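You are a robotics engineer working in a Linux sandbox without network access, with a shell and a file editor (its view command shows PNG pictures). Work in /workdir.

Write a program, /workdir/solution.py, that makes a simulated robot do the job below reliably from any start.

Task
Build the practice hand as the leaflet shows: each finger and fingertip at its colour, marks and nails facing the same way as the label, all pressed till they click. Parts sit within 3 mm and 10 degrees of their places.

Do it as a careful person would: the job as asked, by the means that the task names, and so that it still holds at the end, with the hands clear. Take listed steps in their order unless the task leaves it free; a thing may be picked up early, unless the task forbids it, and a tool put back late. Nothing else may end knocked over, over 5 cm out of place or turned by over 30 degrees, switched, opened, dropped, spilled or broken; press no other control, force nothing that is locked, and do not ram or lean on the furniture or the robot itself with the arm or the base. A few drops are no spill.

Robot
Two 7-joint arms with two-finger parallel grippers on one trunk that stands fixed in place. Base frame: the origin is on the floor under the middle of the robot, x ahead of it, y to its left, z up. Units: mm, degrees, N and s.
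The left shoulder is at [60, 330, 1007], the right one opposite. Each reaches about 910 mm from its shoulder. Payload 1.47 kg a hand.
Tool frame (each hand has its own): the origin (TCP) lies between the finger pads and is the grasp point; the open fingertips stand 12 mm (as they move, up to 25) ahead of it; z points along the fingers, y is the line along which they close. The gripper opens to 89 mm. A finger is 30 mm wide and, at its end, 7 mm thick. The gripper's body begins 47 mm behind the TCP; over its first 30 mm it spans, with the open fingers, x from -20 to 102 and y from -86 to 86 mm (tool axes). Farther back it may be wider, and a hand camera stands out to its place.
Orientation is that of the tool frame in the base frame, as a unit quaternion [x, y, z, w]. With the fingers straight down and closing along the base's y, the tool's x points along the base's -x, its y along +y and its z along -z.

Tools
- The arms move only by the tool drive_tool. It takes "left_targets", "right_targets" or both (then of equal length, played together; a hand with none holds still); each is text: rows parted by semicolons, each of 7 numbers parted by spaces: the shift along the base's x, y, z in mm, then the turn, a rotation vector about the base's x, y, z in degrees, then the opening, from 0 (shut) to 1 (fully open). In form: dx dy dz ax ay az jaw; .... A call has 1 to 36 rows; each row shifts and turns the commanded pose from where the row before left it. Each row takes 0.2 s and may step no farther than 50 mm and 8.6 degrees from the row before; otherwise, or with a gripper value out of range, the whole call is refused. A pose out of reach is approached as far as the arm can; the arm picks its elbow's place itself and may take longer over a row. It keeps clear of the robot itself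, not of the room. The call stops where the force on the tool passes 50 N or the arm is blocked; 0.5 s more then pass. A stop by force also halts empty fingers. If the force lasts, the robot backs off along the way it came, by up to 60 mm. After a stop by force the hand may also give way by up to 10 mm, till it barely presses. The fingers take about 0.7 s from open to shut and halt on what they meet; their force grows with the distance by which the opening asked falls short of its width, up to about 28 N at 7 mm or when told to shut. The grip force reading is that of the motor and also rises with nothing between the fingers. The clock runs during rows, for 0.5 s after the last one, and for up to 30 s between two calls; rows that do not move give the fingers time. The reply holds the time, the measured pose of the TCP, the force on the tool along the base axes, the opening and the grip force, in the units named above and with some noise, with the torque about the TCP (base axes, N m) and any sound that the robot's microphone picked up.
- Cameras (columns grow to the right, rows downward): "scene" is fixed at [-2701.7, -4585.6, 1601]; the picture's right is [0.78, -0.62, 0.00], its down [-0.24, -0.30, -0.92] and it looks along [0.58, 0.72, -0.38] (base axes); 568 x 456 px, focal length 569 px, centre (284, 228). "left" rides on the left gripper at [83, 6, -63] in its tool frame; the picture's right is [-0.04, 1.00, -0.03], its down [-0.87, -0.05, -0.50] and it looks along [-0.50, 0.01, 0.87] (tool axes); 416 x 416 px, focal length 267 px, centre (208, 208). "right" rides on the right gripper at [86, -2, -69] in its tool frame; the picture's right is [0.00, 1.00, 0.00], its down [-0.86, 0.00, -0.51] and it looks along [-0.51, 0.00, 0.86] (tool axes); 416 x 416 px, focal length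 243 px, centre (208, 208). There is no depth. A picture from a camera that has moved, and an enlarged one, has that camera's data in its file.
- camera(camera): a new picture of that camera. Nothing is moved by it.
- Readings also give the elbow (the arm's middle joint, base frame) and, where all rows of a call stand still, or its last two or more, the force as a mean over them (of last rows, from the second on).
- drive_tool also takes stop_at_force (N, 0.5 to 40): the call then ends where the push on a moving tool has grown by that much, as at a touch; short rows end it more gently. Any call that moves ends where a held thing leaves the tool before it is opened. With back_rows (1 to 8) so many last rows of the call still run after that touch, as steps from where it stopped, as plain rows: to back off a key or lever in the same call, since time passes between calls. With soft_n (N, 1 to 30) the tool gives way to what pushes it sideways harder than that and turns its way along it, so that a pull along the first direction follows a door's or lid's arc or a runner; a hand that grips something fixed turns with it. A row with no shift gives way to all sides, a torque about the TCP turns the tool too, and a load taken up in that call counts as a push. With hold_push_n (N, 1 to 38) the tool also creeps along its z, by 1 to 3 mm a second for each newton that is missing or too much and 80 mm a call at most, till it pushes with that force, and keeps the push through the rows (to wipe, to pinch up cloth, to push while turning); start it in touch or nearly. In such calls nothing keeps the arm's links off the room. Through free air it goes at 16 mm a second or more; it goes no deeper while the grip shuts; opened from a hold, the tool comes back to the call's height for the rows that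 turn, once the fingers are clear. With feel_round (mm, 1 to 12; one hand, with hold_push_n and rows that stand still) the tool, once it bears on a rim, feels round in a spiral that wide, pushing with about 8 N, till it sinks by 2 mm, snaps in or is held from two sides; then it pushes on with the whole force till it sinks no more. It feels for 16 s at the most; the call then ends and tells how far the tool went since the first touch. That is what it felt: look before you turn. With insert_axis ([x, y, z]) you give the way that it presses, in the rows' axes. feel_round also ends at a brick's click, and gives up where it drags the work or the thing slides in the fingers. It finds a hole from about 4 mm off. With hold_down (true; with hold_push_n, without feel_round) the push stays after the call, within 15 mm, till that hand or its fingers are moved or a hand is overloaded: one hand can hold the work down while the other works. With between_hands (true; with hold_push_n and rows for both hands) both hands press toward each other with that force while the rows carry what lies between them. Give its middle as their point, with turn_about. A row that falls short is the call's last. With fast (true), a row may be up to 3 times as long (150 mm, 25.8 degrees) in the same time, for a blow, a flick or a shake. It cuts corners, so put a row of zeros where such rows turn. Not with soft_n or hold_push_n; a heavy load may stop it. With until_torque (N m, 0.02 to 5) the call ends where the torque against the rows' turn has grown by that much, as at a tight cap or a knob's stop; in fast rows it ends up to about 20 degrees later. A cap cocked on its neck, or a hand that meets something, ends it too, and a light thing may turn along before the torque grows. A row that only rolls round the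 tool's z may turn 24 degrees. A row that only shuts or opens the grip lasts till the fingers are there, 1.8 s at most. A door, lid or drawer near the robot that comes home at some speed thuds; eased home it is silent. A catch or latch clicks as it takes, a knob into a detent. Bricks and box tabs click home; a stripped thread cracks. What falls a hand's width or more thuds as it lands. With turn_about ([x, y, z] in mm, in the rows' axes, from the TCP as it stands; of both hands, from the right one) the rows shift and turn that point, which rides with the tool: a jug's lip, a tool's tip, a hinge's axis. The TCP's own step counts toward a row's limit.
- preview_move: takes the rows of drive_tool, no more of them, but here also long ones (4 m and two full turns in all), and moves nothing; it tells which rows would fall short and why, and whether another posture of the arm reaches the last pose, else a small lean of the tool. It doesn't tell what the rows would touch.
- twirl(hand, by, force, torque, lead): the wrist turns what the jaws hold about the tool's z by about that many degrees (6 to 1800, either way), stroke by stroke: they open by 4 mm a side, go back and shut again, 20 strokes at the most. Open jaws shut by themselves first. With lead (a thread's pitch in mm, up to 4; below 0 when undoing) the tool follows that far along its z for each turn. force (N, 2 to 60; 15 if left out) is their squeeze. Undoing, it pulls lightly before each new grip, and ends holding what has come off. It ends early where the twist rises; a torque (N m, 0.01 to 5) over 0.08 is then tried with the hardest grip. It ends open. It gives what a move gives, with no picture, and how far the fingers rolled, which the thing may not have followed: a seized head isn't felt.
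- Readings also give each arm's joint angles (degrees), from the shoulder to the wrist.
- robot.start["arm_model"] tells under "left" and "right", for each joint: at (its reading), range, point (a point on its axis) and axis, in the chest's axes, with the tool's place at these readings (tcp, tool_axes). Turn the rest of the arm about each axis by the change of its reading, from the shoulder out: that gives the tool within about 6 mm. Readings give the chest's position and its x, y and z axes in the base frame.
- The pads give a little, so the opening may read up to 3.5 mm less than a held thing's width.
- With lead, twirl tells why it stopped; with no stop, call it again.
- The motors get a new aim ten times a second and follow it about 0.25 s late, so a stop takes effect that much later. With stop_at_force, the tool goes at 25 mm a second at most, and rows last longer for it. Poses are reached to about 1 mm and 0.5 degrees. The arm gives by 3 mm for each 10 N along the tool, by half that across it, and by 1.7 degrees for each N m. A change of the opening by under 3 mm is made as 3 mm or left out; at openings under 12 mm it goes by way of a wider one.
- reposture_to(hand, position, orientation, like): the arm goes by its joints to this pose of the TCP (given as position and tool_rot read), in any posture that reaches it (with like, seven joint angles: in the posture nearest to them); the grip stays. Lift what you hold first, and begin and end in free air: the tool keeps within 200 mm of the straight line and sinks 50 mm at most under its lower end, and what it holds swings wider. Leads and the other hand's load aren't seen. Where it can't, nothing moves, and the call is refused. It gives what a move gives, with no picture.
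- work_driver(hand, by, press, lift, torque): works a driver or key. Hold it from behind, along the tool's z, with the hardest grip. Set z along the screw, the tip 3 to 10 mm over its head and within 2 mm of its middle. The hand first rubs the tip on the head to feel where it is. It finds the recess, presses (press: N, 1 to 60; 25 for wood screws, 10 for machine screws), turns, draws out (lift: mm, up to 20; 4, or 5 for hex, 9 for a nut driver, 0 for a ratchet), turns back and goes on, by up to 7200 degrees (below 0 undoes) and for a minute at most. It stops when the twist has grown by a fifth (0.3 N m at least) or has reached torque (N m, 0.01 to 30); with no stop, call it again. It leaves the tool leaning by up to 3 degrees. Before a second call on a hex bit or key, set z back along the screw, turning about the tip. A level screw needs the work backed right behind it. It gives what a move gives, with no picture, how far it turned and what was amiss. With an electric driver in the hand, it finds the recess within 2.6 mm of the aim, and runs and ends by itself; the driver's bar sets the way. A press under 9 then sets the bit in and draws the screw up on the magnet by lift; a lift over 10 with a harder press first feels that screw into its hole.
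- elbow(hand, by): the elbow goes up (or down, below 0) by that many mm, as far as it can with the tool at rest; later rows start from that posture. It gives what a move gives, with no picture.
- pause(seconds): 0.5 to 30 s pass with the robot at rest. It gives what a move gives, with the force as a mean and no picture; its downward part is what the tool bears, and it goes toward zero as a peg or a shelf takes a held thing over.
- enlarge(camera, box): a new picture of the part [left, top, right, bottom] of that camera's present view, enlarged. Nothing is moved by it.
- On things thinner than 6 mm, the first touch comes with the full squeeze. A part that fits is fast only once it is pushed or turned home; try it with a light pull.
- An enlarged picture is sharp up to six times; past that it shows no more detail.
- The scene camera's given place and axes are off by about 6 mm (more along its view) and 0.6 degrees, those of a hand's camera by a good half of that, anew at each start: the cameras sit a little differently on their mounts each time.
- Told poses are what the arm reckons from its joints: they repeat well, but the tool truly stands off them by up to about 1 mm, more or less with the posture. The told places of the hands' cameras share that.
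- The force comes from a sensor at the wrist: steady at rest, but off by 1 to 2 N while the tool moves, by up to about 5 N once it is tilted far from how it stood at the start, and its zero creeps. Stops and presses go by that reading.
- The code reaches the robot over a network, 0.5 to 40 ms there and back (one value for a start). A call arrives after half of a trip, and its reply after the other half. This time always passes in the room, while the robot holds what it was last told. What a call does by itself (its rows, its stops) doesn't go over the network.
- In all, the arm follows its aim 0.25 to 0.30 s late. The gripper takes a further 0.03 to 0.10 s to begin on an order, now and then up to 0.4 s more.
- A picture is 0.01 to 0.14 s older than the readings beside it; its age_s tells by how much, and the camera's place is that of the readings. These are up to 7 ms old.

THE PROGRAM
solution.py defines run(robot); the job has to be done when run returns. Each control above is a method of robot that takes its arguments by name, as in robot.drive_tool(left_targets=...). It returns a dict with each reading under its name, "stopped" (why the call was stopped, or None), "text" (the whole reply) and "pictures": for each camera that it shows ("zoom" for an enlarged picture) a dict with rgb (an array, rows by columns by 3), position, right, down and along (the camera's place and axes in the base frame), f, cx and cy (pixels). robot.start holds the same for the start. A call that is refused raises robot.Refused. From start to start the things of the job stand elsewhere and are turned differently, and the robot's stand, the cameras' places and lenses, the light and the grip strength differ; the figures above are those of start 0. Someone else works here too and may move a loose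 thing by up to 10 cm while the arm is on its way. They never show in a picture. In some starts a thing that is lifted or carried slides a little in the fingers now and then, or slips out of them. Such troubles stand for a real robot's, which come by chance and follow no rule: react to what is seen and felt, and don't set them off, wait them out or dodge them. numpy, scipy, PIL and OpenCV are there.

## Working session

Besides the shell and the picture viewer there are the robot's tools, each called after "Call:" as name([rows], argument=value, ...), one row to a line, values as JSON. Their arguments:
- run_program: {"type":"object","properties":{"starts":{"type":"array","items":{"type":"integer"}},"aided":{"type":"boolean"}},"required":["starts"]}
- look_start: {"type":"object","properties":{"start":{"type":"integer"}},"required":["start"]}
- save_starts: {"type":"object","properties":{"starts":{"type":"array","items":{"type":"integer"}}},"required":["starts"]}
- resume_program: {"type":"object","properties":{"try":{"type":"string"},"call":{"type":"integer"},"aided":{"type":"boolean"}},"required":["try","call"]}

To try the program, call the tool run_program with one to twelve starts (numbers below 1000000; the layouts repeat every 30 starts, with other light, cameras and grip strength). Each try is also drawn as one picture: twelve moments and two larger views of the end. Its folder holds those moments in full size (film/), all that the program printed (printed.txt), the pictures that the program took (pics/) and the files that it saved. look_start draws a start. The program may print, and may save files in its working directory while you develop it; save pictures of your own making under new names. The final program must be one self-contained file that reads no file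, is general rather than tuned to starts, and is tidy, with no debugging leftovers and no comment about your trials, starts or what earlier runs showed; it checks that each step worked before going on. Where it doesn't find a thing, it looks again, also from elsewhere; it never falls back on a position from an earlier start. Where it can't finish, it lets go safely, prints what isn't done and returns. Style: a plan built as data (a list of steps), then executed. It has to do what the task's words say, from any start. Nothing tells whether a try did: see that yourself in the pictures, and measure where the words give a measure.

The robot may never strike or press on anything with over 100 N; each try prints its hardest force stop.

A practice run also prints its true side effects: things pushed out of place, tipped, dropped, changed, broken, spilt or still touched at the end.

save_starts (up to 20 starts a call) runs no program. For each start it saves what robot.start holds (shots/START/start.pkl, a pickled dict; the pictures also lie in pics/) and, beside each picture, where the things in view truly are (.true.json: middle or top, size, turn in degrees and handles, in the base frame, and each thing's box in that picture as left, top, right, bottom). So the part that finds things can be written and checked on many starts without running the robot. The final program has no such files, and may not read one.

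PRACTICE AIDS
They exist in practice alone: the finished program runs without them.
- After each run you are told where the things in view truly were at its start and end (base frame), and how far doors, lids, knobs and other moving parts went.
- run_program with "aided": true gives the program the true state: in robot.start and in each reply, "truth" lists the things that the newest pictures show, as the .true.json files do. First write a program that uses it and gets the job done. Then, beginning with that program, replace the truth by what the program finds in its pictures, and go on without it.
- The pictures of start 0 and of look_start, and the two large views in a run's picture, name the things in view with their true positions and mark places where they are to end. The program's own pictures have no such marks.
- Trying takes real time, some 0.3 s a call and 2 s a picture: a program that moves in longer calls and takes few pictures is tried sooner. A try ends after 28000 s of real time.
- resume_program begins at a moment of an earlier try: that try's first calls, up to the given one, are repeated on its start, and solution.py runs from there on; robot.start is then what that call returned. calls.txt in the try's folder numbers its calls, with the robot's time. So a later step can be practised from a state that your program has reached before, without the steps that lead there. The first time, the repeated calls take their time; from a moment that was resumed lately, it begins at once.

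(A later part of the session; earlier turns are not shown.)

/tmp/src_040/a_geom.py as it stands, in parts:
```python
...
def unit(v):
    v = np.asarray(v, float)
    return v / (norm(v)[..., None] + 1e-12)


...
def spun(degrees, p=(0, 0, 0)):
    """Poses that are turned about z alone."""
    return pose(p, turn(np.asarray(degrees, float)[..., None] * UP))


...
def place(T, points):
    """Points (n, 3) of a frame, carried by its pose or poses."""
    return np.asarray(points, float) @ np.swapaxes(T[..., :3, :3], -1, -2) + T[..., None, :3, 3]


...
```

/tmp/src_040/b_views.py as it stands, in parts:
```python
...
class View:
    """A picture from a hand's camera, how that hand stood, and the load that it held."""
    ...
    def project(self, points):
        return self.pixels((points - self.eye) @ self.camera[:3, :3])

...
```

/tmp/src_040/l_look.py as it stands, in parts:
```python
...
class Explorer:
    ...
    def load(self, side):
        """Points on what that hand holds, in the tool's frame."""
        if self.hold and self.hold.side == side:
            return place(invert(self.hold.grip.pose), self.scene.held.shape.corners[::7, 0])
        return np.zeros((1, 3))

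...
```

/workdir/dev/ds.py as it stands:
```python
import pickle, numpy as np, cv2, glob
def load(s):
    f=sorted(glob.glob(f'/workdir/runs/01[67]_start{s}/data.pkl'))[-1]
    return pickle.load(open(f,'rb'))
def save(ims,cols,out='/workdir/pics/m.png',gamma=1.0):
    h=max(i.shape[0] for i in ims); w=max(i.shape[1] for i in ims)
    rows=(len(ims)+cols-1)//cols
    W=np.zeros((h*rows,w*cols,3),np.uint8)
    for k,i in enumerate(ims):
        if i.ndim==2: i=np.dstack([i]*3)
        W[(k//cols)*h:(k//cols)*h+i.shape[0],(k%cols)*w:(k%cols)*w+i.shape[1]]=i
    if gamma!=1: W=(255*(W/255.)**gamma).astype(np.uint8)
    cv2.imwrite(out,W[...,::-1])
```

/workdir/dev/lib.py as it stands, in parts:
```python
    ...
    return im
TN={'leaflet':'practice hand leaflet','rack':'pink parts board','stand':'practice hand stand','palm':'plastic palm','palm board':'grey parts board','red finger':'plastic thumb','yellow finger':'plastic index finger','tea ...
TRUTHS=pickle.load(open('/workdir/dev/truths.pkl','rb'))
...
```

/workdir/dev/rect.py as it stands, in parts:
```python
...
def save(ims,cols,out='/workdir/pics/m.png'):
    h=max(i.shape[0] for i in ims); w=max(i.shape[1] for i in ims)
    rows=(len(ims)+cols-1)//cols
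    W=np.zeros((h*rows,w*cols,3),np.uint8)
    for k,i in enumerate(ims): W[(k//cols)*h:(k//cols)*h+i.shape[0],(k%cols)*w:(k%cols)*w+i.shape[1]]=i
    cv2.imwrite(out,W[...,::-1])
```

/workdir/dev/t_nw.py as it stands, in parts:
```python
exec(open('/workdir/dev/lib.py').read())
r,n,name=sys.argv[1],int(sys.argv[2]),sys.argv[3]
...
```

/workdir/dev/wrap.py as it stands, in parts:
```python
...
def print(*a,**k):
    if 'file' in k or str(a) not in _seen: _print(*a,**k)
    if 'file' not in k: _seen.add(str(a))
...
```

```bash
cd /workdir && cat src/b_views.py src/c_shapes.py src/c_things.py src/d_render.py
```

```text
# ---------------------------------------------------------------- pictures

def sample(image, at, outside=0.0):
    """The image's values at any array of (column, row) places."""
    flat = np.clip(at.reshape(-1, 2), -9, 9999).astype(np.float32)
    grid = np.concatenate([flat, np.zeros((-len(flat) % 512 or 512, 2), np.float32)]).reshape(-1, 512, 2)
    values = cv2.remap(image, grid, None, cv2.INTER_LINEAR, borderValue=(outside,) * 4)
    return values.reshape((-1,) + image.shape[2:])[:len(flat)].reshape(at.shape[:-1] + image.shape[2:])


def blur(image, sigma):
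    return cv2.GaussianBlur(image, (0, 0), sigma)


def camera_pose(picture):
    return pose(picture['position'], axes(np.array(picture['along']), np.array(picture['right'])))


class View:
    """A picture from a hand's camera, how that hand stood, and the load that it held."""

    def __init__(self, picture, side=None, tool=None, opening=None, correction=np.eye(4)):
        self.side, self.tool, self.opening = side, tool, opening
        self.rgb = np.ascontiguousarray(picture['rgb'], np.uint8)
        self.size = np.array(self.rgb.shape[1::-1])
        self.f, self.centre = picture['f'], np.array([picture['cx'], picture['cy']]) - 0.5
        self.told = camera_pose(picture)
        self.camera = self.told @ correction
        self.share, self.load = None, []

    @property
    def eye(self):
        return self.camera[:3, 3]

    def pixels(self, local):
        return self.centre + self.f * local[..., :2] / np.maximum(local[..., 2:], 1)

    def project(self, points):
        return self.pixels((points - self.eye) @ self.camera[:3, :3])

    def shows(self, points, border=0):
        at = self.project(points)
        return np.all((at > border) & (at < self.size - 1 - border), -1)

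    def glimpses(self, middles, radius):
        """Whether some of a ball about each of these points is in the picture."""
        depth = (middles - self.eye) @ self.camera[:3, 2:3]
        return (depth[..., 0] > 20) & self.shows(middles, -0.7 * radius * self.f / np.maximum(depth, 20))

    def sightlines(self, at):
        """Directions through these pixels in the camera's axes, one unit deep."""
        return np.concatenate([(at - self.centre) / self.f, np.ones(at.shape[:-1] + (1,))], -1)

    def on_level(self, at, z):
        return meet_level(self.camera, self.sightlines(at), z)


def meet_level(camera, sightlines, z):
    rays = (camera[..., :3, :3] @ sightlines[..., None])[..., 0]
    return camera[..., :3, 3] + rays * ((z - camera[..., 2, 3]) / np.minimum(rays[..., 2], -1e-3))[..., None]


# ---------------------------------------------------------------- shapes

COLOURS = ('red', 'yellow', 'teal', 'purple', 'pink')
MATERIALS = COLOURS + ('cream', 'board', 'grey', 'black', 'white', 'hole', 'table', 'glare')


class Shape:
    """Smooth patches of one material each, given as (material, triangles)."""

    def __init__(self, patches):
        self.patches = patches
        self.corners = np.concatenate([triangles for _, triangles in patches])
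        self.patch = np.repeat(np.arange(len(patches)), [len(triangles) for _, triangles in patches])
        self.material = np.array([MATERIALS.index(name) for name, _ in patches])[self.patch]
        self.ahead = np.where(self.material == MATERIALS.index('hole'), 1.5, 0)
        self.low, self.high = self.corners.min((0, 1)), self.corners.max((0, 1))
        self.middle, self.radius = (self.low + self.high) / 2, norm(self.high - self.low) / 2


def oval(z, half_x, half_y, corner, x=0, y=0, steps=7):
    """A level rectangle with rounded corners."""
    corner = min(corner, half_x, half_y)
    quarters = [corner * heading(np.linspace(0, 90, steps) + 90 * k) + [sx * (half_x - corner), sy * (half_y - corner), 0]
                for k, (sx, sy) in enumerate([(1, 1), (-1, 1), (-1, -1), (1, -1)])]
    return np.concatenate(quarters) + [x, y, z]


def circle(z, radius, steps=32):
    return radius * heading(np.arange(steps) * 360 / steps) + z * UP


def rectangle(z, half_x, half_y, x=0, y=0):
    return oval(z, half_x, half_y, 0, x, y, steps=1)


def sheet(rows):
    rows = np.asarray(rows)
    a, b, c, d = rows[:-1, :-1], rows[:-1, 1:], rows[1:, 1:], rows[1:, :-1]
    return np.concatenate([np.stack(corners, -2).reshape(-1, 3, 3) for corners in ((a, b, c), (a, c, d))])


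def tube(rings):
    return sheet([np.vstack([ring, ring[:1]]) for ring in rings])


def lid(ring):
    return np.stack([np.broadcast_to(ring.mean(0), ring.shape), ring, np.roll(ring, -1, 0)], 1)


def solid(material, rings):
    return [(material, tube(rings)), (material, lid(rings[-1])), (material, lid(rings[0][::-1]))]


def prism(material, rings):
    rings = np.array(rings)
    return [(material, sheet(rings[:, [k - 1, k]])) for k in range(4)] + solid(material, rings)[1:]


def block(material, low, high):
    (x, y, _), (half_x, half_y, _) = np.add(low, high) / 2, np.subtract(high, low) / 2
    return prism(material, [rectangle(z, half_x, half_y, x, y) for z in (low[2], high[2])])


def peg(material, half_x, half_y, root, end, chamfer, x=0, y=0):
    way = 1 if end > root else -1
    return prism(material, [rectangle(z, half_x - cut, half_y - cut, x, y)
                            for z, cut in ((root, 0), (end - way * chamfer, 0), (end, chamfer))][::way])


def arc(z, radius, half_angle, y=0, steps=9):
    """A level arc on the front side."""
    return radius * heading(np.linspace(-half_angle, half_angle, steps) - 90) + [0, y, z]


def finger_reach(opening):
    """How far the gripper's finger tips stand ahead of the tool's origin."""
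    return np.sqrt(57**2 - (opening / 2 - 8.2)**2) - 32


def finger_boxes(opening):
    """The gripper's fingers as boxes in the tool's frame, two of each: pads, their mounts, then the links."""
    tip, gap = finger_reach(opening), opening / 2 + 0.5
    boxes = [((-14.8, gap, tip - 38), (14.8, gap + 7.5, tip)), ((-8, gap + 7, tip - 60), (8, gap + 13.7, tip - 10)),
             ((-10, gap + 3, tip - 60), (10, gap + 17, tip - 31)), ((-10, gap + 4, -50), (10, gap + 30, tip - 44)),
             ((-10, 14, -60), (10, 54 + 0.36 * opening, tip - 56))]
    return np.sort([np.multiply(box, (1, side, 1)) for box in boxes for side in (1, -1)], 1)


def boxes_shape(boxes):
    return Shape([('black', np.concatenate([face for box in boxes for _, face in block('black', *box)]))])


# ---------------------------------------------------------------- the kit

FINGER_LENGTH = {'red': 34, 'yellow': 50, 'teal': 59, 'purple': 54, 'pink': 39}
SOCKETS = {'red': (-67, 0, 68), 'yellow': (-34.5, 0, 112), 'teal': (-11.5, 0, 112),
           'purple': (11.5, 0, 112), 'pink': (34.5, 0, 112)}
RACK_HOLES = [(x, 40, 19) for x in range(-100, 101, 50)]
BOARD_THICKNESS = 6
FOOT_RADIUS, FOOT_HEIGHT = 62, 18
PALM_POST = Shape(block('grey', (-29, -6, 0), (29, 6, 18)))
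UPRIGHT = np.eye(3)[None]
ON_ITS_SIDE = turn(90 * EX) @ turn(np.arange(0, 360, 15)[:, None] * UP)


def finger_shape(colour):
    length = FINGER_LENGTH[colour]
    heights, radii = length * np.array([0, 0.37, 0.5, 0.58, 0.66, 1]), (9.05, 8.55, 9, 7.9, 8.7, 8)
    mark = sheet([arc(z, np.interp(z, heights, radii) + 0.15, 47) for z in (2.1, 14)])
    return Shape(solid('cream', list(map(circle, heights, radii))) + [(colour, mark)]
                 + peg(colour, 4.2, 2.95, 0, -12, 1) + peg(colour, 3.25, 1.9, length, length + 8.9, 0.65))


def tip_shape(colour):
    nail = [np.vstack([arc(z, 8.6, half_angle), arc(z, 7.6, half_angle)[::-1]])
            for z, half_angle in ((3.3, 32), (8.5, 62), (18, 64), (26.2, 54), (32.1, 31), (35, 8))]
    return Shape(solid('cream', list(map(circle, (0, 15.2, 20.2, 23.5), (8, 8, 6.65, 3.1))))
                 + [(colour, tube(nail)), ('hole', lid(rectangle(0, 3.6, 2.3)[::-1]))])


def palm_shape():
    body = ((0, 27.9, 18.8), (18, 27.3, 19), (28, 28.7, 18.3), (45, 36.6, 17.5), (62, 43.1, 16.2),
            (80, 46.1, 15), (100, 47.2, 13.3), (112, 46.8, 12))
    ball = ((26, 8, 6.7, -20.6), (40, 20, 14, -39.3), (52, 23.3, 13.3, -53.9), (68, 16.5, 11.1, -63.6))
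    return Shape(solid('cream', [oval(z, half_x, half_y, half_y) for z, half_x, half_y in body])
                 + solid('cream', [oval(z, half_x, half_y, half_y, x) for z, half_x, half_y, x in ball])
                 + [('hole', lid(rectangle(z, 4.7, 3.2, x))) for x, _, z in SOCKETS.values()]
                 + [('hole', lid(rectangle(0, 12.2, 7.2)[::-1]))])


def stand_shape():
    foot = (0, FOOT_RADIUS), (FOOT_HEIGHT - 3.5, FOOT_RADIUS), (FOOT_HEIGHT, FOOT_RADIUS - 3.8)
    return Shape(solid('black', [circle(z, radius, 48) for z, radius in foot])
                 + solid('grey', [oval(z, 29, 20, 18) for z in (FOOT_HEIGHT, 23)]) + peg('grey', 11.8, 6.7, 23, 46, 0.9)
                 + [('white', lid(rectangle(FOOT_HEIGHT + 0.2, 32.3, 8.3, 0, -36.1)))])


def rack_shape():
    """The pink board, with its bar of holes for the fingers and its pins for the fingertips."""
    return Shape(solid('board', [oval(z, 135, 85, 12) for z in (0, BOARD_THICKNESS)])
                 + solid('grey', [oval(z, 118, 12.3, 2, 0, 40) for z in (BOARD_THICKNESS, 19)])
                 + [face for x, y, _ in RACK_HOLES for face in peg('grey', 3, 1.8, BOARD_THICKNESS, 13, 0.3, x, -y)]
                 + [('hole', lid(rectangle(z, 5, 3.45, x, y))) for x, y, z in RACK_HOLES])


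def palm_board_shape():
    return Shape(solid('grey', [oval(z, 90, 60, 12) for z in (0, BOARD_THICKNESS)]))


@dataclass(eq=False)
class Thing:
    """Something on the table. A part belongs at its seat on its base, and goes that deep in.

    The signs tell where to look for it: (material, width of a square, least share of that square)."""
    name: str
    kind: str
    shape: Shape
    signs: list
    rests: np.ndarray
    base: object = None
    seat: tuple = None
    depth: float = 0
    pose: np.ndarray = None
    fitted: bool = False

    def __post_init__(self):
        corners = self.shape.corners.reshape(-1, 3)
        self.hull = corners[np.unique((corners @ lattice(*[range(-2, 3)] * 3).T).argmax(0))]
        self.flat, self.round = self.base is None, self.kind in ('finger', 'tip')

    @property
    def middle(self):
        return point(self.pose, self.shape.middle)

    @property
    def upright(self):
        return self.pose[2, 2] > 0.93

    @property
    def lying(self):
        return self.round and not self.upright

    @property
    def home(self):
        return self.base.pose @ pose(self.seat)

    def spans(self, points):
        """Whether these points lie over this board."""
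        return np.all(abs((points - self.pose[:3, 3]) @ self.pose[:3, :2]) < self.shape.high[:2], -1)


def kit():
    """All known things by name, in the order in which they are best looked for."""
    stand = Thing('stand', 'stand', stand_shape(), [('white', 8, 0.6), ('black', 45, 0.5)], UPRIGHT, fitted=True)
    palm = Thing('palm', 'palm', palm_shape(), [('cream', 16, 0.85)], turn([0 * EX, 93 * EX, -93 * EX]), stand, (0, 0, 24), 22)
    things = [Thing('rack', 'board', rack_shape(), [('board', 30, 0.9)], UPRIGHT), stand, palm,
              Thing('palm board', 'board', palm_board_shape(), [('grey', 25, 0.8)], UPRIGHT)]
    rests = np.concatenate([ON_ITS_SIDE, UPRIGHT.repeat(12, 0)])
    fingers = [Thing(f'{colour} finger', 'finger', finger_shape(colour), [(colour, 2, 0.4), ('cream', 22, 0.08)], rests,
                     palm, SOCKETS[colour], 12) for colour in COLOURS]
    tips = [Thing(f'{colour} tip', 'tip', tip_shape(colour), finger.signs, rests, finger, (0, 0, FINGER_LENGTH[colour]), 9)
            for colour, finger in zip(COLOURS, fingers)]
    return {thing.name: thing for thing in things + fingers + tips}


# ---------------------------------------------------------------- drawing shapes into views

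NOTHING = 10000.0


def runs(first, count):
    """Expands runs of whole numbers: for each number, its run and itself."""
    count = np.maximum(count, 0).astype(int)
    run = np.repeat(np.arange(len(count)), count)
    return run, (first[run] + np.arange(len(run)) - (np.cumsum(count) - count)[run]).astype(int)


def render(view, shape, T):
    """For each pixel, the shape's triangle that it shows (or -1), and how deep that lies."""
    width, height = view.size
    corners = place(invert(view.camera) @ T, shape.corners)
    normal = np.cross(corners[:, 1] - corners[:, 0], corners[:, 2] - corners[:, 0])
    offset = np.sum(normal * corners[:, 0], 1)
    faces = np.flatnonzero((offset < -1e-6) & (corners[..., 2].max(1) > 5))
    corners = corners[faces]
    rows = np.where(corners[..., 2].min(1, keepdims=True) > 1, view.pixels(corners)[..., 1], (0, 0, height))
    top = np.ceil(rows.min(1)).clip(0, height)
    k, row = runs(top, np.floor(rows.max(1)).clip(-1, height - 1) - top + 1)
    across, down, along = np.moveaxis(np.cross(corners, np.roll(corners, 1, 1))[k], -1, 0)
    crossing = view.centre[0] - (down * (row[:, None] - view.centre[1]) + along * view.f) / (across + 1e-12)
    left = np.ceil(np.where(across >= 0, crossing, 0).max(1)).clip(0, width)
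    right = np.floor(np.where(across < 0, crossing, width).min(1)).clip(-1, width - 1)
    span, column = runs(left, right - left + 1)
    face, row = faces[k[span]], row[span]
    depth = offset[face] / np.sum(normal[face] * view.sightlines(np.stack([column, row], -1)), 1)
    nothing = int(100 * NOTHING) << 16
    nearest = np.full(width * height, nothing, np.int64)
    np.minimum.at(nearest, row * width + column, ((depth - shape.ahead[face]) * 100).astype(np.int64) << 16 | face)
    nearest = nearest.reshape(height, width)
    face = np.where(nearest < nothing, nearest & 0xFFFF, -1)
    return face, (nearest >> 16) / 100 + shape.ahead[face] * (face >= 0)


@dataclass
class Outline:
    """Points on a shape's visible edges; each normal points from the inner material to the outer one."""
    at: np.ndarray
    normal: np.ndarray
    points: np.ndarray
    face: np.ndarray
    inner: np.ndarray
    outer: np.ndarray


def outline(view, shape, T, cover, most=400):
    """The shape's edges in a view, but for those that the cover's depths hide."""
    face, depth = render(view, shape, T)
    patch = np.where(face < 0, -1, np.where(cover < depth - 0.5, -2, shape.patch[face]))
    pairs = []
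    for step in ([1, 0], [0, 1]):
        differs = patch[step[0]:, step[1]:] != patch[:len(patch) - step[0], :patch.shape[1] - step[1]]
        pairs.append(np.argwhere(differs)[:, None] + [[0, 0], step])
    pairs = np.concatenate(pairs)
    pairs = pairs[np.all((pairs >= 4) & (pairs < view.size[::-1] - 4), (1, 2))]
    pairs = pairs[RANDOM.permutation(len(pairs))[:most]]
    rank = depth - shape.ahead[face]
    farther_first = np.diff(rank[pairs[..., 0], pairs[..., 1]])[:, 0] < 0
    pairs[farther_first] = pairs[farther_first, ::-1]
    near, far = (tuple(pairs[:, k].T) for k in (0, 1))

    disc = lattice(range(-3, 4), range(-3, 4)).astype(int)
    disc = disc[norm(disc) < 3.7]
    around = patch[tuple(np.moveaxis(pairs[:, :1] + disc, -1, 0))]
    own, other = around == patch[near][:, None], around == patch[far][:, None]
    normal = (other.astype(float) - own) @ disc[:, ::-1]
    good = ((own | other).mean(1) > 0.9) & (norm(normal) > 42) & (patch[near] >= 0) & (patch[far] >= -1)
    good &= cover[far] > depth[near] - 0.5
    at = pairs.mean(1)[:, ::-1]
    points = place(invert(T) @ view.camera, view.sightlines(at) * depth[near][:, None])
    material = np.append(shape.material, -1)
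    return Outline(*(values[good] for values in (at, unit(normal), points, face[near],
                                                 material[face[near]], material[face[far]])))
```

```bash
cd /workdir && cat src/e_fit.py src/f_calib.py src/g_find.py
```

```text
# ---------------------------------------------------------------- telling materials by their colour

# Each look: material, its mean (redness, blueness, log brightness) against the table top,
# the spreads of these three, and how redness and blueness go together.
LOOKS = [
    ('red', (1.05, 0.05, -0.7), (0.26, 0.08, 0.45), 0.1),
    ('red', (0.68, 0.0, -0.85), (0.17, 0.055, 0.5), 0.2),
    ('yellow', (0.27, -0.62, -0.3), (0.08, 0.17, 0.45), 0.0),
    ('teal', (-0.6, -0.01, -0.55), (0.19, 0.06, 0.45), 0.1),
    ('purple', (0.39, 0.58, -0.7), (0.11, 0.18, 0.5), 0.75),
    ('pink', (0.47, 0.15, -0.08), (0.08, 0.05, 0.25), 0.6),
    ('pink', (0.57, 0.2, -0.65), (0.11, 0.065, 0.4), 0.6),
    ('cream', (0.105, -0.09, 0.1), (0.04, 0.025, 0.3), 0.2),
    ('cream', (0.15, -0.085, -0.55), (0.08, 0.035, 0.35), 0.1),
    ('board', (0.25, 0.03, 0.05), (0.04, 0.027, 0.25), 0.3),
    ('board', (0.31, 0.055, -0.6), (0.05, 0.035, 0.3), 0.3),
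    ('table', (0.01, 0.0, 0.0), (0.035, 0.022, 0.3), -0.5),
    ('table', (0.08, 0.02, -0.35), (0.06, 0.022, 0.3), 0.5),
    ('table', (0.01, 0.01, -1.2), (0.05, 0.035, 0.55), 0.0),
]


def tones(rgb):
    level = rgb.mean(-1)
    return np.stack([(rgb[..., 0] - rgb[..., 1]) / (level + 0.15), (rgb[..., 2] - rgb[..., 1]) / (level + 0.15),
                     np.log(level + 0.05)], -1)


def ramp(value, low, high):
    return np.clip((value - low) / (high - low), 0, 1)


def window(view, table, width):
    """A square of pixels about that wide on the table."""
    side = int(np.clip(width * view.f * np.clip(-1.15 * view.camera[2, 2], 0.35, 1) / (view.eye[2] - table), 5, 150)) | 1
    return np.ones((side, side), np.uint8)


def speckled(view, table):
    """From 0 to 1: how surely a pixel lies in the table's speckles and in no smooth patch."""
    grey, square = view.rgb.mean(2, dtype=np.float32), window(view, table, 9)
    if len(square) > 9:
        return ramp(cv2.erode(cv2.morphologyEx(np.log(blur(grey, 0.8) + 25), cv2.MORPH_GRADIENT, square), square), 0.07, 0.17)
    # From afar the speckles are dots: unlike edges and lines, they curve the brightness both ways.
    xx, yy, xy = (cv2.Sobel(blur(np.sqrt(grey + 10), 0.7), -1, *order) for order in ((2, 0), (0, 2), (1, 1)))
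    dots = ndimage.median_filter(cv2.dilate(abs(abs(xx + yy) - np.hypot(xx - yy, 2 * xy)), np.ones((2, 2))), 9)
    return ramp(dots / np.percentile(dots, 85), 0.3, 0.5)


def table_colour(views, table):
    pixels = [blur(view.rgb, 3)[cv2.erode(speckled(view, table), np.ones((15, 15))) > 0.9] for view in views]
    return np.median(np.concatenate(pixels), 0).astype(np.float32)


def classified(view, white, table):
    """The view, with each pixel's share of each material, from 0 to 255."""
    rgb = blur(np.float32(view.rgb), 0.9)
    tone, (red, green, blue) = tones(rgb / white), np.moveaxis(ramp(rgb, 253.5, 247), -1, 0)
    share = np.full(tone.shape[:2] + (len(MATERIALS),), 1e-9, np.float32)
    for material, mean, spread, link in LOOKS:
        a, b, level = np.moveaxis((tone - np.float32(mean)) / np.float32(spread), -1, 0)
        # Where a channel is burnt out, the true colour may have more of it.
        a, b = a * np.where(a < 0, red, green), b * np.where(b < 0, blue, green)
        distance = (a**2 + b**2 - 2 * link * a * b) / (1 - link**2) + level**2
        share[..., MATERIALS.index(material)] += (1 + distance / 10)**-6.5 / (np.prod(spread) * np.sqrt(1 - link**2))
    share /= share.sum(-1, keepdims=True)
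    glare, level, rough = 1 - np.max([red, green, blue], 0), tone[..., 2], speckled(view, table)
    neutral = np.maximum(share[..., MATERIALS.index('table')], glare)
    rule = {'table': neutral * rough, 'grey': neutral * (1 - rough) * ramp(level, -1.0, -0.6), 'glare': glare,
            'black': ramp(level, -0.1, -1.0), 'white': (1 - share[..., :5].sum(-1)) * ramp(level, -0.3, 0.05),
            'hole': ramp(cv2.morphologyEx(level, cv2.MORPH_BLACKHAT, window(view, table, 22)), 0.15, 0.45)}
    for material, value in rule.items():
        share[..., MATERIALS.index(material)] = value
    view.share = (255 * share).astype(np.uint8)
    return view


def share_at(view, at, material):
    """How surely these pixels show that material. In deep shade it is as likely as not."""
    column, row = np.moveaxis(np.clip(np.rint(at), 0, view.size - 1).astype(int), -1, 0)
    return np.maximum(view.share[row, column, material], view.share[row, column, MATERIALS.index('black')] / 2) / 255


# ---------------------------------------------------------------- fitting a shape to its edges

def find_edges(view, edge, reach):
    """For each outline point: how far along its normal the picture has that edge, and how surely."""
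    steps = np.arange(-reach - 4, reach + 5)
    line = edge.at[:, None] + steps[:, None] * edge.normal[:, None]
    across = edge.normal[:, None, ::-1] * [1, -1]
    rgb = sum(sample(view.rgb, line + k * across).astype(np.float32) for k in (-2, -1, 0, 1, 2)) / 5
    strength = norm(ndimage.gaussian_filter1d(rgb, 0.8, axis=1, order=1))
    inner = share_at(view, line, edge.inner[:, None])
    outer = np.where(edge.outer[:, None] < 0, 1 - inner, share_at(view, line, edge.outer[:, None]))
    count = 2 * reach + 1
    inside, outside = (sum(share[:, k:k + count] for k in ks) / 3 for share, ks in ((inner, (0, 1, 2)), (outer, (6, 7, 8))))
    before, here, after = (strength[:, k:k + count] for k in (3, 4, 5))
    sure = (0.1 + inside) * (0.2 + outside) * here / (here + 6) * (here >= np.maximum(before, after))
    best = np.arange(len(sure)), (sure * (1 - 0.3 * (steps[4:-4] / reach)**2)).argmax(1)
    return best[1] - reach + vertex(before[best], here[best], after[best]).clip(-0.5, 0.5), sure[best]


def fit(shape, T, views, covers, leeway=(8, 8, 8, 20, 20, 20), frame=np.eye(3), reaches=(4, 4, 2.5, 1.5, 0.9, 0.6), slip=0.002):
    """The pose near T whose edges lie on those in the views, and how well they do, from 0 to about 1.

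    The leeway tells how far T may be off, along and about the frame's axes. Each view may be off a little, too,
    and more so along its line of sight, because the shape's size is not known exactly."""
    sights = [point(T, shape.middle) - view.eye for view in views]
    prior = 1 / np.append(leeway, [norm(sight) * np.array([slip, slip, 0.8 / shape.radius]) for sight in sights])**2
    total = np.zeros(len(prior))
    for reach in reaches:
        centre = point(T, shape.middle)
        rows, misses, sures, grains = [np.zeros((0, len(prior)))], [[]], [[]], [[]]
        for k, (view, cover) in enumerate(zip(views, covers)):
            own, sight = slice(6 + 3 * k, 9 + 3 * k), axes(sights[k], view.camera[:3, 0])
            edge = outline(view, shape, shifted(T, sight @ total[own]), cover)
            if len(edge.at) < 8:
                continue
            points = place(T, edge.points)
            grain = np.maximum((points - view.eye) @ view.camera[:3, 2], 20) / view.f
            miss, sure = find_edges(view, edge, int(np.clip(reach / grain.mean(), 2, 36)))
            slope = -np.sum(edge.normal * view.sightlines(edge.at)[:, :2], 1)
            push = np.column_stack([edge.normal, slope]) @ view.camera[:3, :3].T
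            row = np.zeros((len(miss), len(prior)))
            row[:, :3], row[:, 3:6] = push @ frame, np.radians(np.cross(points - centre, push) @ frame)
            row[:, own] = push @ sight
            rows.append(row), misses.append(miss * grain), grains.append(grain), sures.append(sure)
        rows, misses, sures, grains = (np.concatenate(values) for values in (rows, misses, sures, grains))
        step, weights = np.zeros(len(prior)), sures * 0.2 / (0.15**2 + (0.6 * grains)**2 + (0.1 * reach)**2)
        for tightness in (0.5, 1, 2, 3, 4):
            weighted = rows.T * weights / (1 + ((misses - rows @ step) / np.maximum(reach / tightness, grains))**2)
            step = np.linalg.solve(weighted @ rows + np.diag(prior), weighted @ misses - prior * total)
        total += step
        R = turn(frame @ step[3:6]) @ T[:3, :3]
        T = pose(centre + frame @ step[:3] - R @ shape.middle, R)
    return T, np.sum(sures / (1 + ((misses - rows @ step) / (grains + 0.2))**2)) / (len(sures) + 20)


# ---------------------------------------------------------------- the cameras' true seats and the table's height

ZONE = np.array([[300.0, -620], [1000, 780]])


def zone_grid(step, z):
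    xs, ys = (np.arange(*span, step) for span in ZONE.T)
    return lattice(xs, ys, [z]).reshape(len(xs), len(ys), 3)


def grain(view, grid):
    """The view's fine pattern, laid out on a level grid and evened in contrast."""
    at = view.project(grid)
    grey = sample(blur(view.rgb.mean(2, dtype=np.float32), 0.6), at)
    fine = grey - blur(grey, 3)
    return fine / np.sqrt(blur(fine**2, 6) + 9) * view.shows(grid, 3)


def matched_spots(views, z, slack):
    """Spots of the table's pattern that two views share: both views' numbers and sightlines."""
    step, half = 1.2, 16
    grid, reach = zone_grid(step, z), int(slack / step) + half
    flats = [grain(view, grid) for view in views]
    rich = [cv2.blur(flat**2, (2 * half + 1,) * 2) > 0.7 for flat in flats]
    spots = []
    for r, c in product(*(range(reach, n - reach, 30) for n in grid.shape[:2])):
        for i, j in combinations([k for k in range(len(views)) if rich[k][r, c]], 2):
            fit = cv2.matchTemplate(flats[j][r - reach:r + reach + 1, c - reach:c + reach + 1],
                                    flats[i][r - half:r + half + 1, c - half:c + half + 1], cv2.TM_CCOEFF_NORMED)
            peak = np.unravel_index(fit.argmax(), fit.shape)
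            if fit[peak] < 0.5 or min(peak) == 0 or max(peak) == len(fit) - 1:
                continue
            shift = np.zeros(3)
            for axis, line in enumerate((fit[:, peak[1]], fit[peak[0]])):
                shift[axis] = step * (peak[axis] + vertex(*line[peak[axis] - 1:peak[axis] + 2]) + half - reach)
            spots.append([i, j, *views[i].sightlines(views[i].project(grid[r, c])),
                          *views[j].sightlines(views[j].project(grid[r, c] + shift))])
    return np.array(spots).reshape(-1, 8)


def vertex(before, peak, after):
    return 0.5 * (after - before) / np.maximum(2 * peak - before - after, 1e-6)


def finger_tips(views):
    """The point between the finger tips in the camera's axes: as told, and as these views of one camera show it."""
    view = copy(views[0])
    view.rgb, view.share = np.max([v.rgb for v in views], 0), np.min([v.share for v in views], 0)
    shape, reach = boxes_shape(finger_boxes(view.opening)[:4]), finger_reach(view.opening)
    tip = point(view.tool, (0, 0, reach))
    in_tool = view.sightlines(lattice(*map(range, view.size))) @ view.camera[:3, :3].T @ view.tool[:3, :3]
    eye = point(invert(view.tool), view.eye)
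    rear = eye[2] - eye[0] * in_tool[:, 2] / np.minimum(in_tool[:, 0], -1e-3) < reach - 34
    cover = np.where(rear, 0, np.inf).reshape(view.size).T
    seen, _ = fit(shape, view.tool, [view], [cover], (5, 5, 5, 0.4, 0.4, 0.4), reaches=(10, 8, 5, 3, 2, 1, 1))
    return point(invert(view.told), tip), point(invert(view.camera) @ seen, (0, 0, reach))


def calibrate(views, z):
    """Corrects each camera's told seat, so that all views agree on the table's pattern and on the fingers.

    Gives the corrections and the table's height."""
    told = np.array([view.told for view in views])
    owner = np.array([SIDES.index(view.side) for view in views])
    tips = np.array([finger_tips([view for view in views if view.side == side]) for side in SIDES])
    # The unknowns: both seats, the table's height, and where each view was truly taken from.
    leeway = np.concatenate([np.tile([3, 3, 3, 0.3, 0.3, 0.3], 2), [30], np.full(3 * len(views), 0.4)])
    guess = np.zeros(len(leeway))

    def corrections(x):
        seats = x[:12].reshape(2, 6)
        return pose(seats[:, :3], turn(seats[:, 3:]))

    def misfit(x, spots, scale):
        cameras = shifted(told @ corrections(x)[owner], x[13:].reshape(-1, 3))
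        a, b = (meet_level(cameras[spots[:, k].astype(int)], spots[:, 2 + 3 * k:5 + 3 * k], z + x[12]) for k in (0, 1))
        gaps = (a - b)[:, :2] / np.hypot(1, norm(a - b) / scale)[:, None]
        off_tips = place(corrections(x), tips[:, 1:])[:, 0] - tips[:, 0]
        return np.concatenate([gaps.ravel() / 0.3, off_tips.ravel() / 0.4, x / leeway])

    for slack, scales in ((26, (6, 2)), (5, (1, 0.4))):
        spots = matched_spots(views, z + guess[12], slack)
        for scale in scales:
            guess = least_squares(misfit, guess, args=(spots, scale), x_scale=leeway, max_nfev=25).x
        for view, k in zip(views, owner):
            view.camera = view.told @ corrections(guess)[k]
    return dict(zip(SIDES, corrections(guess))), z + guess[12]


# ---------------------------------------------------------------- finding a shape in the views

GAIN = np.array([{'cream': 1, 'board': 0.3, 'grey': 1.5, 'black': 0.5, 'white': 3, 'hole': 0.5}.get(name, 3) for name in MATERIALS])


def halo_gain(shape):
    """How much a shape's own colour counts against it just outside it. Small parts often lie close together."""
    return 0.6 if shape.radius < 60 else 2


@dataclass
class Specks:
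    """For each of many directions: points that a shape shows from there, and a ring of points around it.

    The worth of a point is the area it stands for; the ring's is negative."""
    directions: np.ndarray
    points: np.ndarray
    material: np.ndarray
    worth: np.ndarray


@cache
def specks(shape, count=32, size=72):
    k = np.arange(64)
    height = 1 - (k + 0.5) / 32
    directions = heading(k * 137.508) * np.sqrt(1 - height**2)[:, None] + height[:, None] * UP
    grain, far = 2.4 * shape.radius / size, 12 * shape.radius
    kinds, rows = list(dict.fromkeys(shape.material)), []
    for direction in directions:
        view = View(dict(rgb=np.zeros((size, size, 3)), f=far / grain, cx=size / 2, cy=size / 2, along=-direction,
                         right=np.cross(direction, (0.1, 0.2, 1)), position=shape.middle + far * direction))
        face, depth = render(view, shape, np.eye(4))
        outside, nearest = ndimage.distance_transform_edt(face < 0, return_indices=True)
        regions = [((face >= 0) & (shape.material[face] == kind), kind, GAIN[kind]) for kind in kinds]
        row = []
        for region, kind, gain in regions + [((outside > 1.2) & (outside < 5), kinds[0], -halo_gain(shape) * GAIN[kinds[0]])]:
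            at = np.argwhere(region)
            worth = gain * len(at) * grain**2 / count
            at = RANDOM.permutation(at)[np.arange(count) % len(at)] if len(at) else np.zeros((count, 2), int)
            points = place(view.camera, view.sightlines(at[:, ::-1]) * depth[tuple(nearest)][tuple(at.T)][:, None])
            row.append(np.column_stack([points, np.full(count, kind), np.full(count, worth)]))
        rows.append(np.concatenate(row))
    rows = np.array(rows, np.float32)
    return Specks(directions, rows[..., :3], rows[..., 3].astype(int), rows[..., 4])


def evidence(shape, poses, views, covers):
    """For each pose: how much the views speak for it, and how much they could at best."""
    model, total, most = specks(shape), np.zeros(len(poses)), np.zeros(len(poses))
    middles = point(poses, shape.middle)
    for view, cover in zip(views, covers):
        seen = np.flatnonzero(view.glimpses(middles, shape.radius))
        local = (invert(view.camera) @ poses[seen]).astype(np.float32)
        k = ((point(invert(local), (0, 0, 0)) - shape.middle) @ model.directions.T).argmax(1)
        points = model.points[k] @ local[:, :3, :3].swapaxes(1, 2) + local[:, None, :3, 3]
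        at = (view.pixels(points) + 0.5).astype(int)
        inside = np.clip(at, 0, view.size - 1)
        pixel = inside[..., 1] * view.size[0] + inside[..., 0]
        worth = model.worth[k] * (np.all(at == inside, -1) & (cover.ravel()[pixel] > points[..., 2] - 4))
        share = view.share.ravel()[pixel * len(MATERIALS) + model.material[k]] / 255
        total[seen] += np.sum(worth * np.where(worth > 0, 2 * share - 1, share), 1)
        most[seen] += np.sum(np.maximum(worth, 0), 1)
    return total, most


def seeds(view, cover, signs, ground, near):
    """Pixels around which each sign's material has at least its share within its width."""
    good = cover > 50
    for material, width, share in signs:
        good &= cv2.blur(view.share[..., MATERIALS.index(material)], window(view, ground.table, width).shape) > 255 * share
    at = np.argwhere(good)[:, ::-1]
    return at[ground.at_hand(view.on_level(at, ground.table + 15), near)]


def guesses(thing, views, covers, ground, near, count=5000):
    """Resting poses that put a point of the thing's telling material on a pixel of that material."""
    model, kind = specks(thing.shape), MATERIALS.index(thing.signs[0][0])
    anchors, found = model.points[(model.material == kind) & (model.worth > 0)], [np.zeros((0, 4, 4))]
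    pixels = [seeds(view, cover, thing.signs, ground, near) for view, cover in zip(views, covers)]
    weights = np.sqrt([len(at) for at in pixels])
    for view, at, n in zip(views, pixels, (count * weights / max(weights.sum(), 1)).astype(int)):
        if n:
            T = pose(R=turn(RANDOM.uniform(0, 360, (n, 1)) * UP) @ RANDOM.choice(thing.rests, n))
            anchor, at = (T[:, :3, :3] @ RANDOM.choice(anchors, n)[..., None])[..., 0], RANDOM.choice(at, n)
            T[:, 2, 3] = ground.table - place(T, thing.hull)[..., 2].min(1)
            for _ in range(2):
                T[:, :3, 3] = view.on_level(at, T[:, 2, 3] + anchor[:, 2]) - anchor
                T[:, 2, 3] -= ground.gap(thing, T)
            found.append(T)
    return np.concatenate(found)


def crowding(places):
    """For each place, how many earlier ones lie in the same unit cell."""
    cell = np.floor(places) @ 100.0**np.arange(places.shape[1])
    order = np.argsort(cell, kind='stable')
    count = np.empty(len(places))
    count[order] = np.arange(len(places)) - np.searchsorted(cell[order], cell[order])
    return count


def climb(thing, poses, worth, keep=240):
    """The best poses after a search uphill in worth from the most promising ones."""
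    values, size = worth(poses), thing.shape.radius
    for scale in (1, 1, 0.7, 0.7, 0.5, 0.5, 0.35, 0.25, 0.15):
        best = np.argsort(-values)
        places = np.column_stack([point(poses, thing.shape.middle)[:, :2] / (1.5 * size), poses[:, :3, 2] + 0.5])
        best = best[crowding(places[best]) < keep / 10][:keep]
        poses, values, keep = poses[best], values[best], max(int(keep * 0.65), 20)
        jolt = scale * RANDOM.normal(size=(len(poses), 14, 6)) * (RANDOM.random((len(poses), 14, 6)) < 0.6)
        tipping = 0 if thing.flat else 1
        R = turn((jolt[..., 3:] * [7 * tipping, 7 * tipping, 15]).reshape(-1, 3)).reshape(-1, 14, 3, 3) @ poses[:, None, :3, :3]
        if thing.round:
            R = R @ turn(scale * RANDOM.normal(size=(R.size // 9, 1)) * 35 * UP).reshape(R.shape)
        middles = point(poses, thing.shape.middle)[:, None] + jolt[..., :3] * (1.5 + size / 14) * [1, 1, 0.6 * tipping]
        tried = pose(middles - R @ thing.shape.middle, R)
        gained = worth(tried.reshape(-1, 4, 4)).reshape(-1, 14)
        best = np.arange(len(poses)), gained.argmax(1)
        better = gained[best] > values
        poses[better], values[better] = tried[best][better], gained[best][better]
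    return poses[np.argsort(-values)]


def agreement(thing, T, views, covers):
    """How well the views bear this pose out, from -1 to 1; what is barely in view, or in deep shade, scores near 0."""
    shape, total, most = thing.shape, 0, 0.3 * thing.shape.radius**2
    own = [MATERIALS.index(material) for material, _, _ in thing.signs if thing.kind != 'stand']
    for view, cover in zip(views, covers):
        face, depth = render(view, shape, T)
        seen = (face >= 0) & (depth < cover + 0.5)
        if not seen.any():
            continue
        material, grain = shape.material[face[seen]], depth[seen].mean() / view.f
        total += grain**2 * GAIN[material] @ (2 * share_at(view, np.argwhere(seen)[:, ::-1], material) - 1)
        most += grain**2 * GAIN[material].sum()
        off = grain * cv2.distanceTransform((face < 0).astype(np.uint8), cv2.DIST_L2, 3)
        beside = (off > 0.6 + grain) & (off < shape.radius / 9 + grain) & (cover > depth[seen].max())
        total -= grain**2 * view.share[beside][:, own].sum(0) @ GAIN[own] * halo_gain(shape) / 255
    return total / most
```

```bash
cd /workdir && export OMP_NUM_THREADS=1 && cat > /tmp/a.py <<'E'
exec(open('/workdir/dev/lib.py').read())
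ims=[]
for r in sorted(glob.glob('runs/040_start*'))+sorted(glob.glob('runs/039_start*')):
    best=None; t=None
    for f in sorted(glob.glob(r+'/v*.pkl')):
        d=pickle.load(open(f,'rb')); t=t or d['truth'].get('practice hand leaflet')
    if not t: continue
    L=spun(t['yaw'],t['centre'])
    u,w=np.meshgrid(np.linspace(-210,210,420),np.linspace(1,0,297))
    P=place(L,np.stack([u,-96+w*138,-132+w*263],-1).reshape(-1,3))
    for f in sorted(glob.glob(r+'/v*.pkl'))[:30]:
        d=pickle.load(open(f,'rb')); v=View(d['pic'],d['side'],d['tool'],d['opening'])
        n=L[:3,:3]@unit([0,-263,138]); facing=unit(v.eye-L[:3,3])@n
        at=v.project(P); ok=((at>0)&(at<415)).all(1)&((P-v.eye)@v.camera[:3,2]>20)
        s=ok.mean()*facing
        if best is None or s>best[0]: best=s,cv2.remap(v.rgb,at.reshape(297,420,2).astype(np.float32),None,cv2.INTER_CUBIC)
    im=best[1]; cv2.putText(im,r[5:],(4,18),0,.6,(255,0,0),2); ims.append((best[0],im))
save([i for s,i in sorted(ims,key=lambda p:-p[0])[:12]],4)
E
python3 /tmp/a.py
```

```text
(no output)
```

View /workdir/pics/m.png

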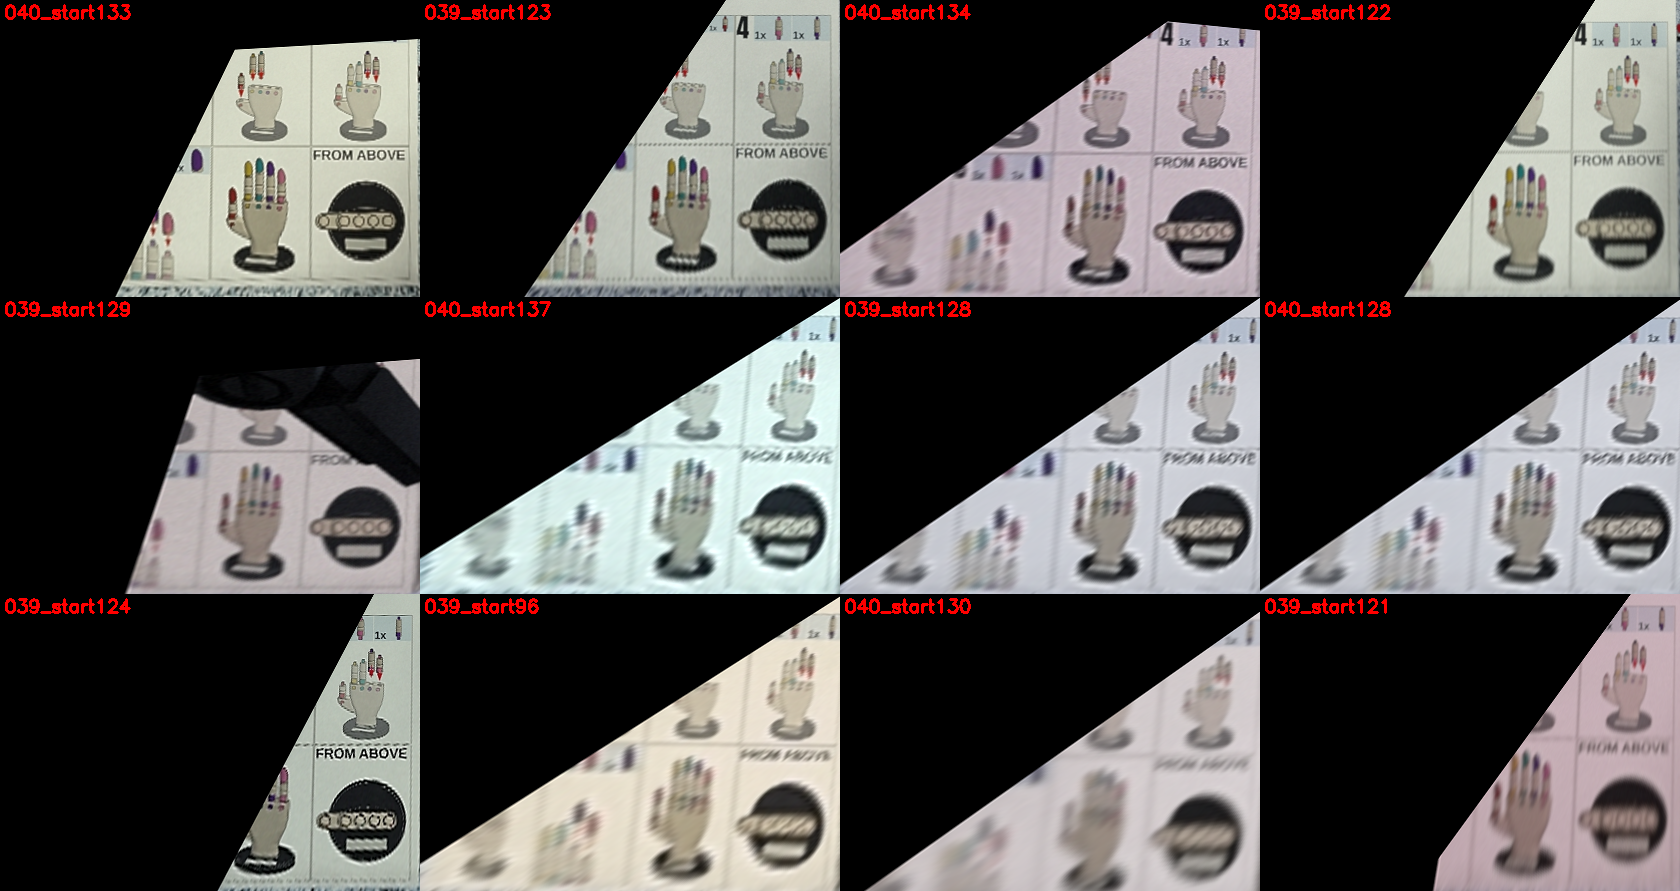

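```bash
cd /workdir && export OMP_NUM_THREADS=1 && cat src/*.py > /tmp/all.py && cat > dev/lint.py <<'E'
import ast,re,sys,collections
s=open(sys.argv[1]).read(); t=ast.parse(s)
words=collections.Counter([n.id for n in ast.walk(t) if isinstance(n,ast.Name) and isinstance(n.ctx,ast.Load)]+[n.attr for n in ast.walk(t) if isinstance(n,ast.Attribute) and isinstance(n.ctx,ast.Load)]+[n.value for n in ast.walk(t) if isinstance(n,ast.Constant) and isinstance(n.value,str)])
for n in ast.walk(t):
    if isinstance(n,(ast.FunctionDef,ast.ClassDef)) and not words[n.name] and not n.name.startswith('__'): print('unused def',n.name)
    if isinstance(n,(ast.Import,ast.ImportFrom)):
        for a in n.names:
            if not words[a.asname or a.name]: print('unused import',a.name)
    if isinstance(n,ast.Attribute) and isinstance(n.ctx,ast.Store) and not words[n.attr]: print('unused attr',n.attr)
for n in t.body:
    if isinstance(n,ast.Assign):
        for m in ast.walk(n):
            if isinstance(m,ast.Name) and isinstance(m.ctx,ast.Store) and not words[m.id]: print('unused const',m.id)
top={n.name for n in t.body if isinstance(n,(ast.FunctionDef,ast.ClassDef))}
for f in ast.walk(t):
    if isinstance(f,ast.FunctionDef):
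        ld={m.id for m in ast.walk(f) if isinstance(m,ast.Name) and isinstance(m.ctx,ast.Load)}
        st={m.id for m in ast.walk(f) if isinstance(m,ast.Name) and isinstance(m.ctx,ast.Store)}|{a.arg for a in f.args.args}
        for x in st-ld-{'_','self'}: print('unused local',f.name,x)
        for x in st&top: print('shadows',f.name,x)
L=s.splitlines(); print(len(L),'lines',len(s),'bytes',{k:sum(len(l)>k for l in L) for k in (120,130,135,140)})
print('no doc:',[f.name for f in ast.walk(t) if isinstance(f,(ast.FunctionDef,ast.ClassDef)) and not ast.get_docstring(f) and f.end_lineno-f.lineno>8])
E
python3 dev/lint.py /tmp/all.py; awk 'length>130 {print FILENAME":"FNR": "$0}' src/*.py | sed 's/  */ /g' | cut -c1-70
```

```text
shadows turn rotvec
shadows runs run
shadows outline disc
shadows outline around
shadows fit grain
shadows matched_spots fit
shadows specks grain
shadows agreement grain
shadows stopovers outline
shadows best grips
shadows costs grips
2160 lines 111511 bytes {120: 56, 130: 21, 135: 11, 140: 6}
no doc: ['posture', 'specks', 'Builder', '__init__', 'survey', 'find_parts', 'take', 'set_down']
src/g_find.py:5: GAIN = np.array([{'cream': 1, 'board': 0.3, 'grey': 1
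src/h_scene.py:16: return (norm(lattice(*[range(-int(radius), int(radi
src/h_scene.py:80: return ~built_up & (self.inland[cells(points)] > -2
src/h_scene.py:99: return [self.cover(view, self.members(thing)) * (cv
src/h_scene.py:106: fits = [fit(thing.shape, T, views, covers, leeway,
src/h_scene.py:132: poses = np.concatenate([poses, thing.pose @ pose(R
src/i_room.py:63: return np.min([self.headroom(tools, *openings, 11), 
src/j_plan.py:47: further += [Grip(spun(up + lean, np.mean(ends) * UP)
src/j_plan.py:92: self.grips = lying + self.best(standing, 1, many) + 
src/j_plan.py:238: if rise < HIGHEST_PUSH and posture(side, shifted(pa
src/k_arms.py:86: return abs(posture(side, self.tool(side)).joints[0] 
src/l_look.py:81: way = max((room.way(side, [start, *vias, goal], open
src/l_look.py:105: ends = posture(side, within_reach(side, shifted(dra
src/l_look.py:106: ways = [joints + share * (end - joints) + np.sin(np
src/l_look.py:163: for count, spot in enumerate([centre, centre, *sort
src/m_build.py:107: if arms.drive(side, [P for A, B, step in zip(stops
src/m_build.py:169: T = tools[np.argmin(100 * np.maximum(-clear, 0) + 
src/m_build.py:211: inside = np.clip(arms.tool(side)[2, 3] - (3 if par
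src/m_build.py:255: any(arms.slide(side, shifted(stroke.end, (0 if tou
src/m_build.py:283: elif strokes := sorted(islice(push_strokes(scene, 
src/m_build.py:302: tops = place(self.scene.things['palm'].home, [SOCK
```

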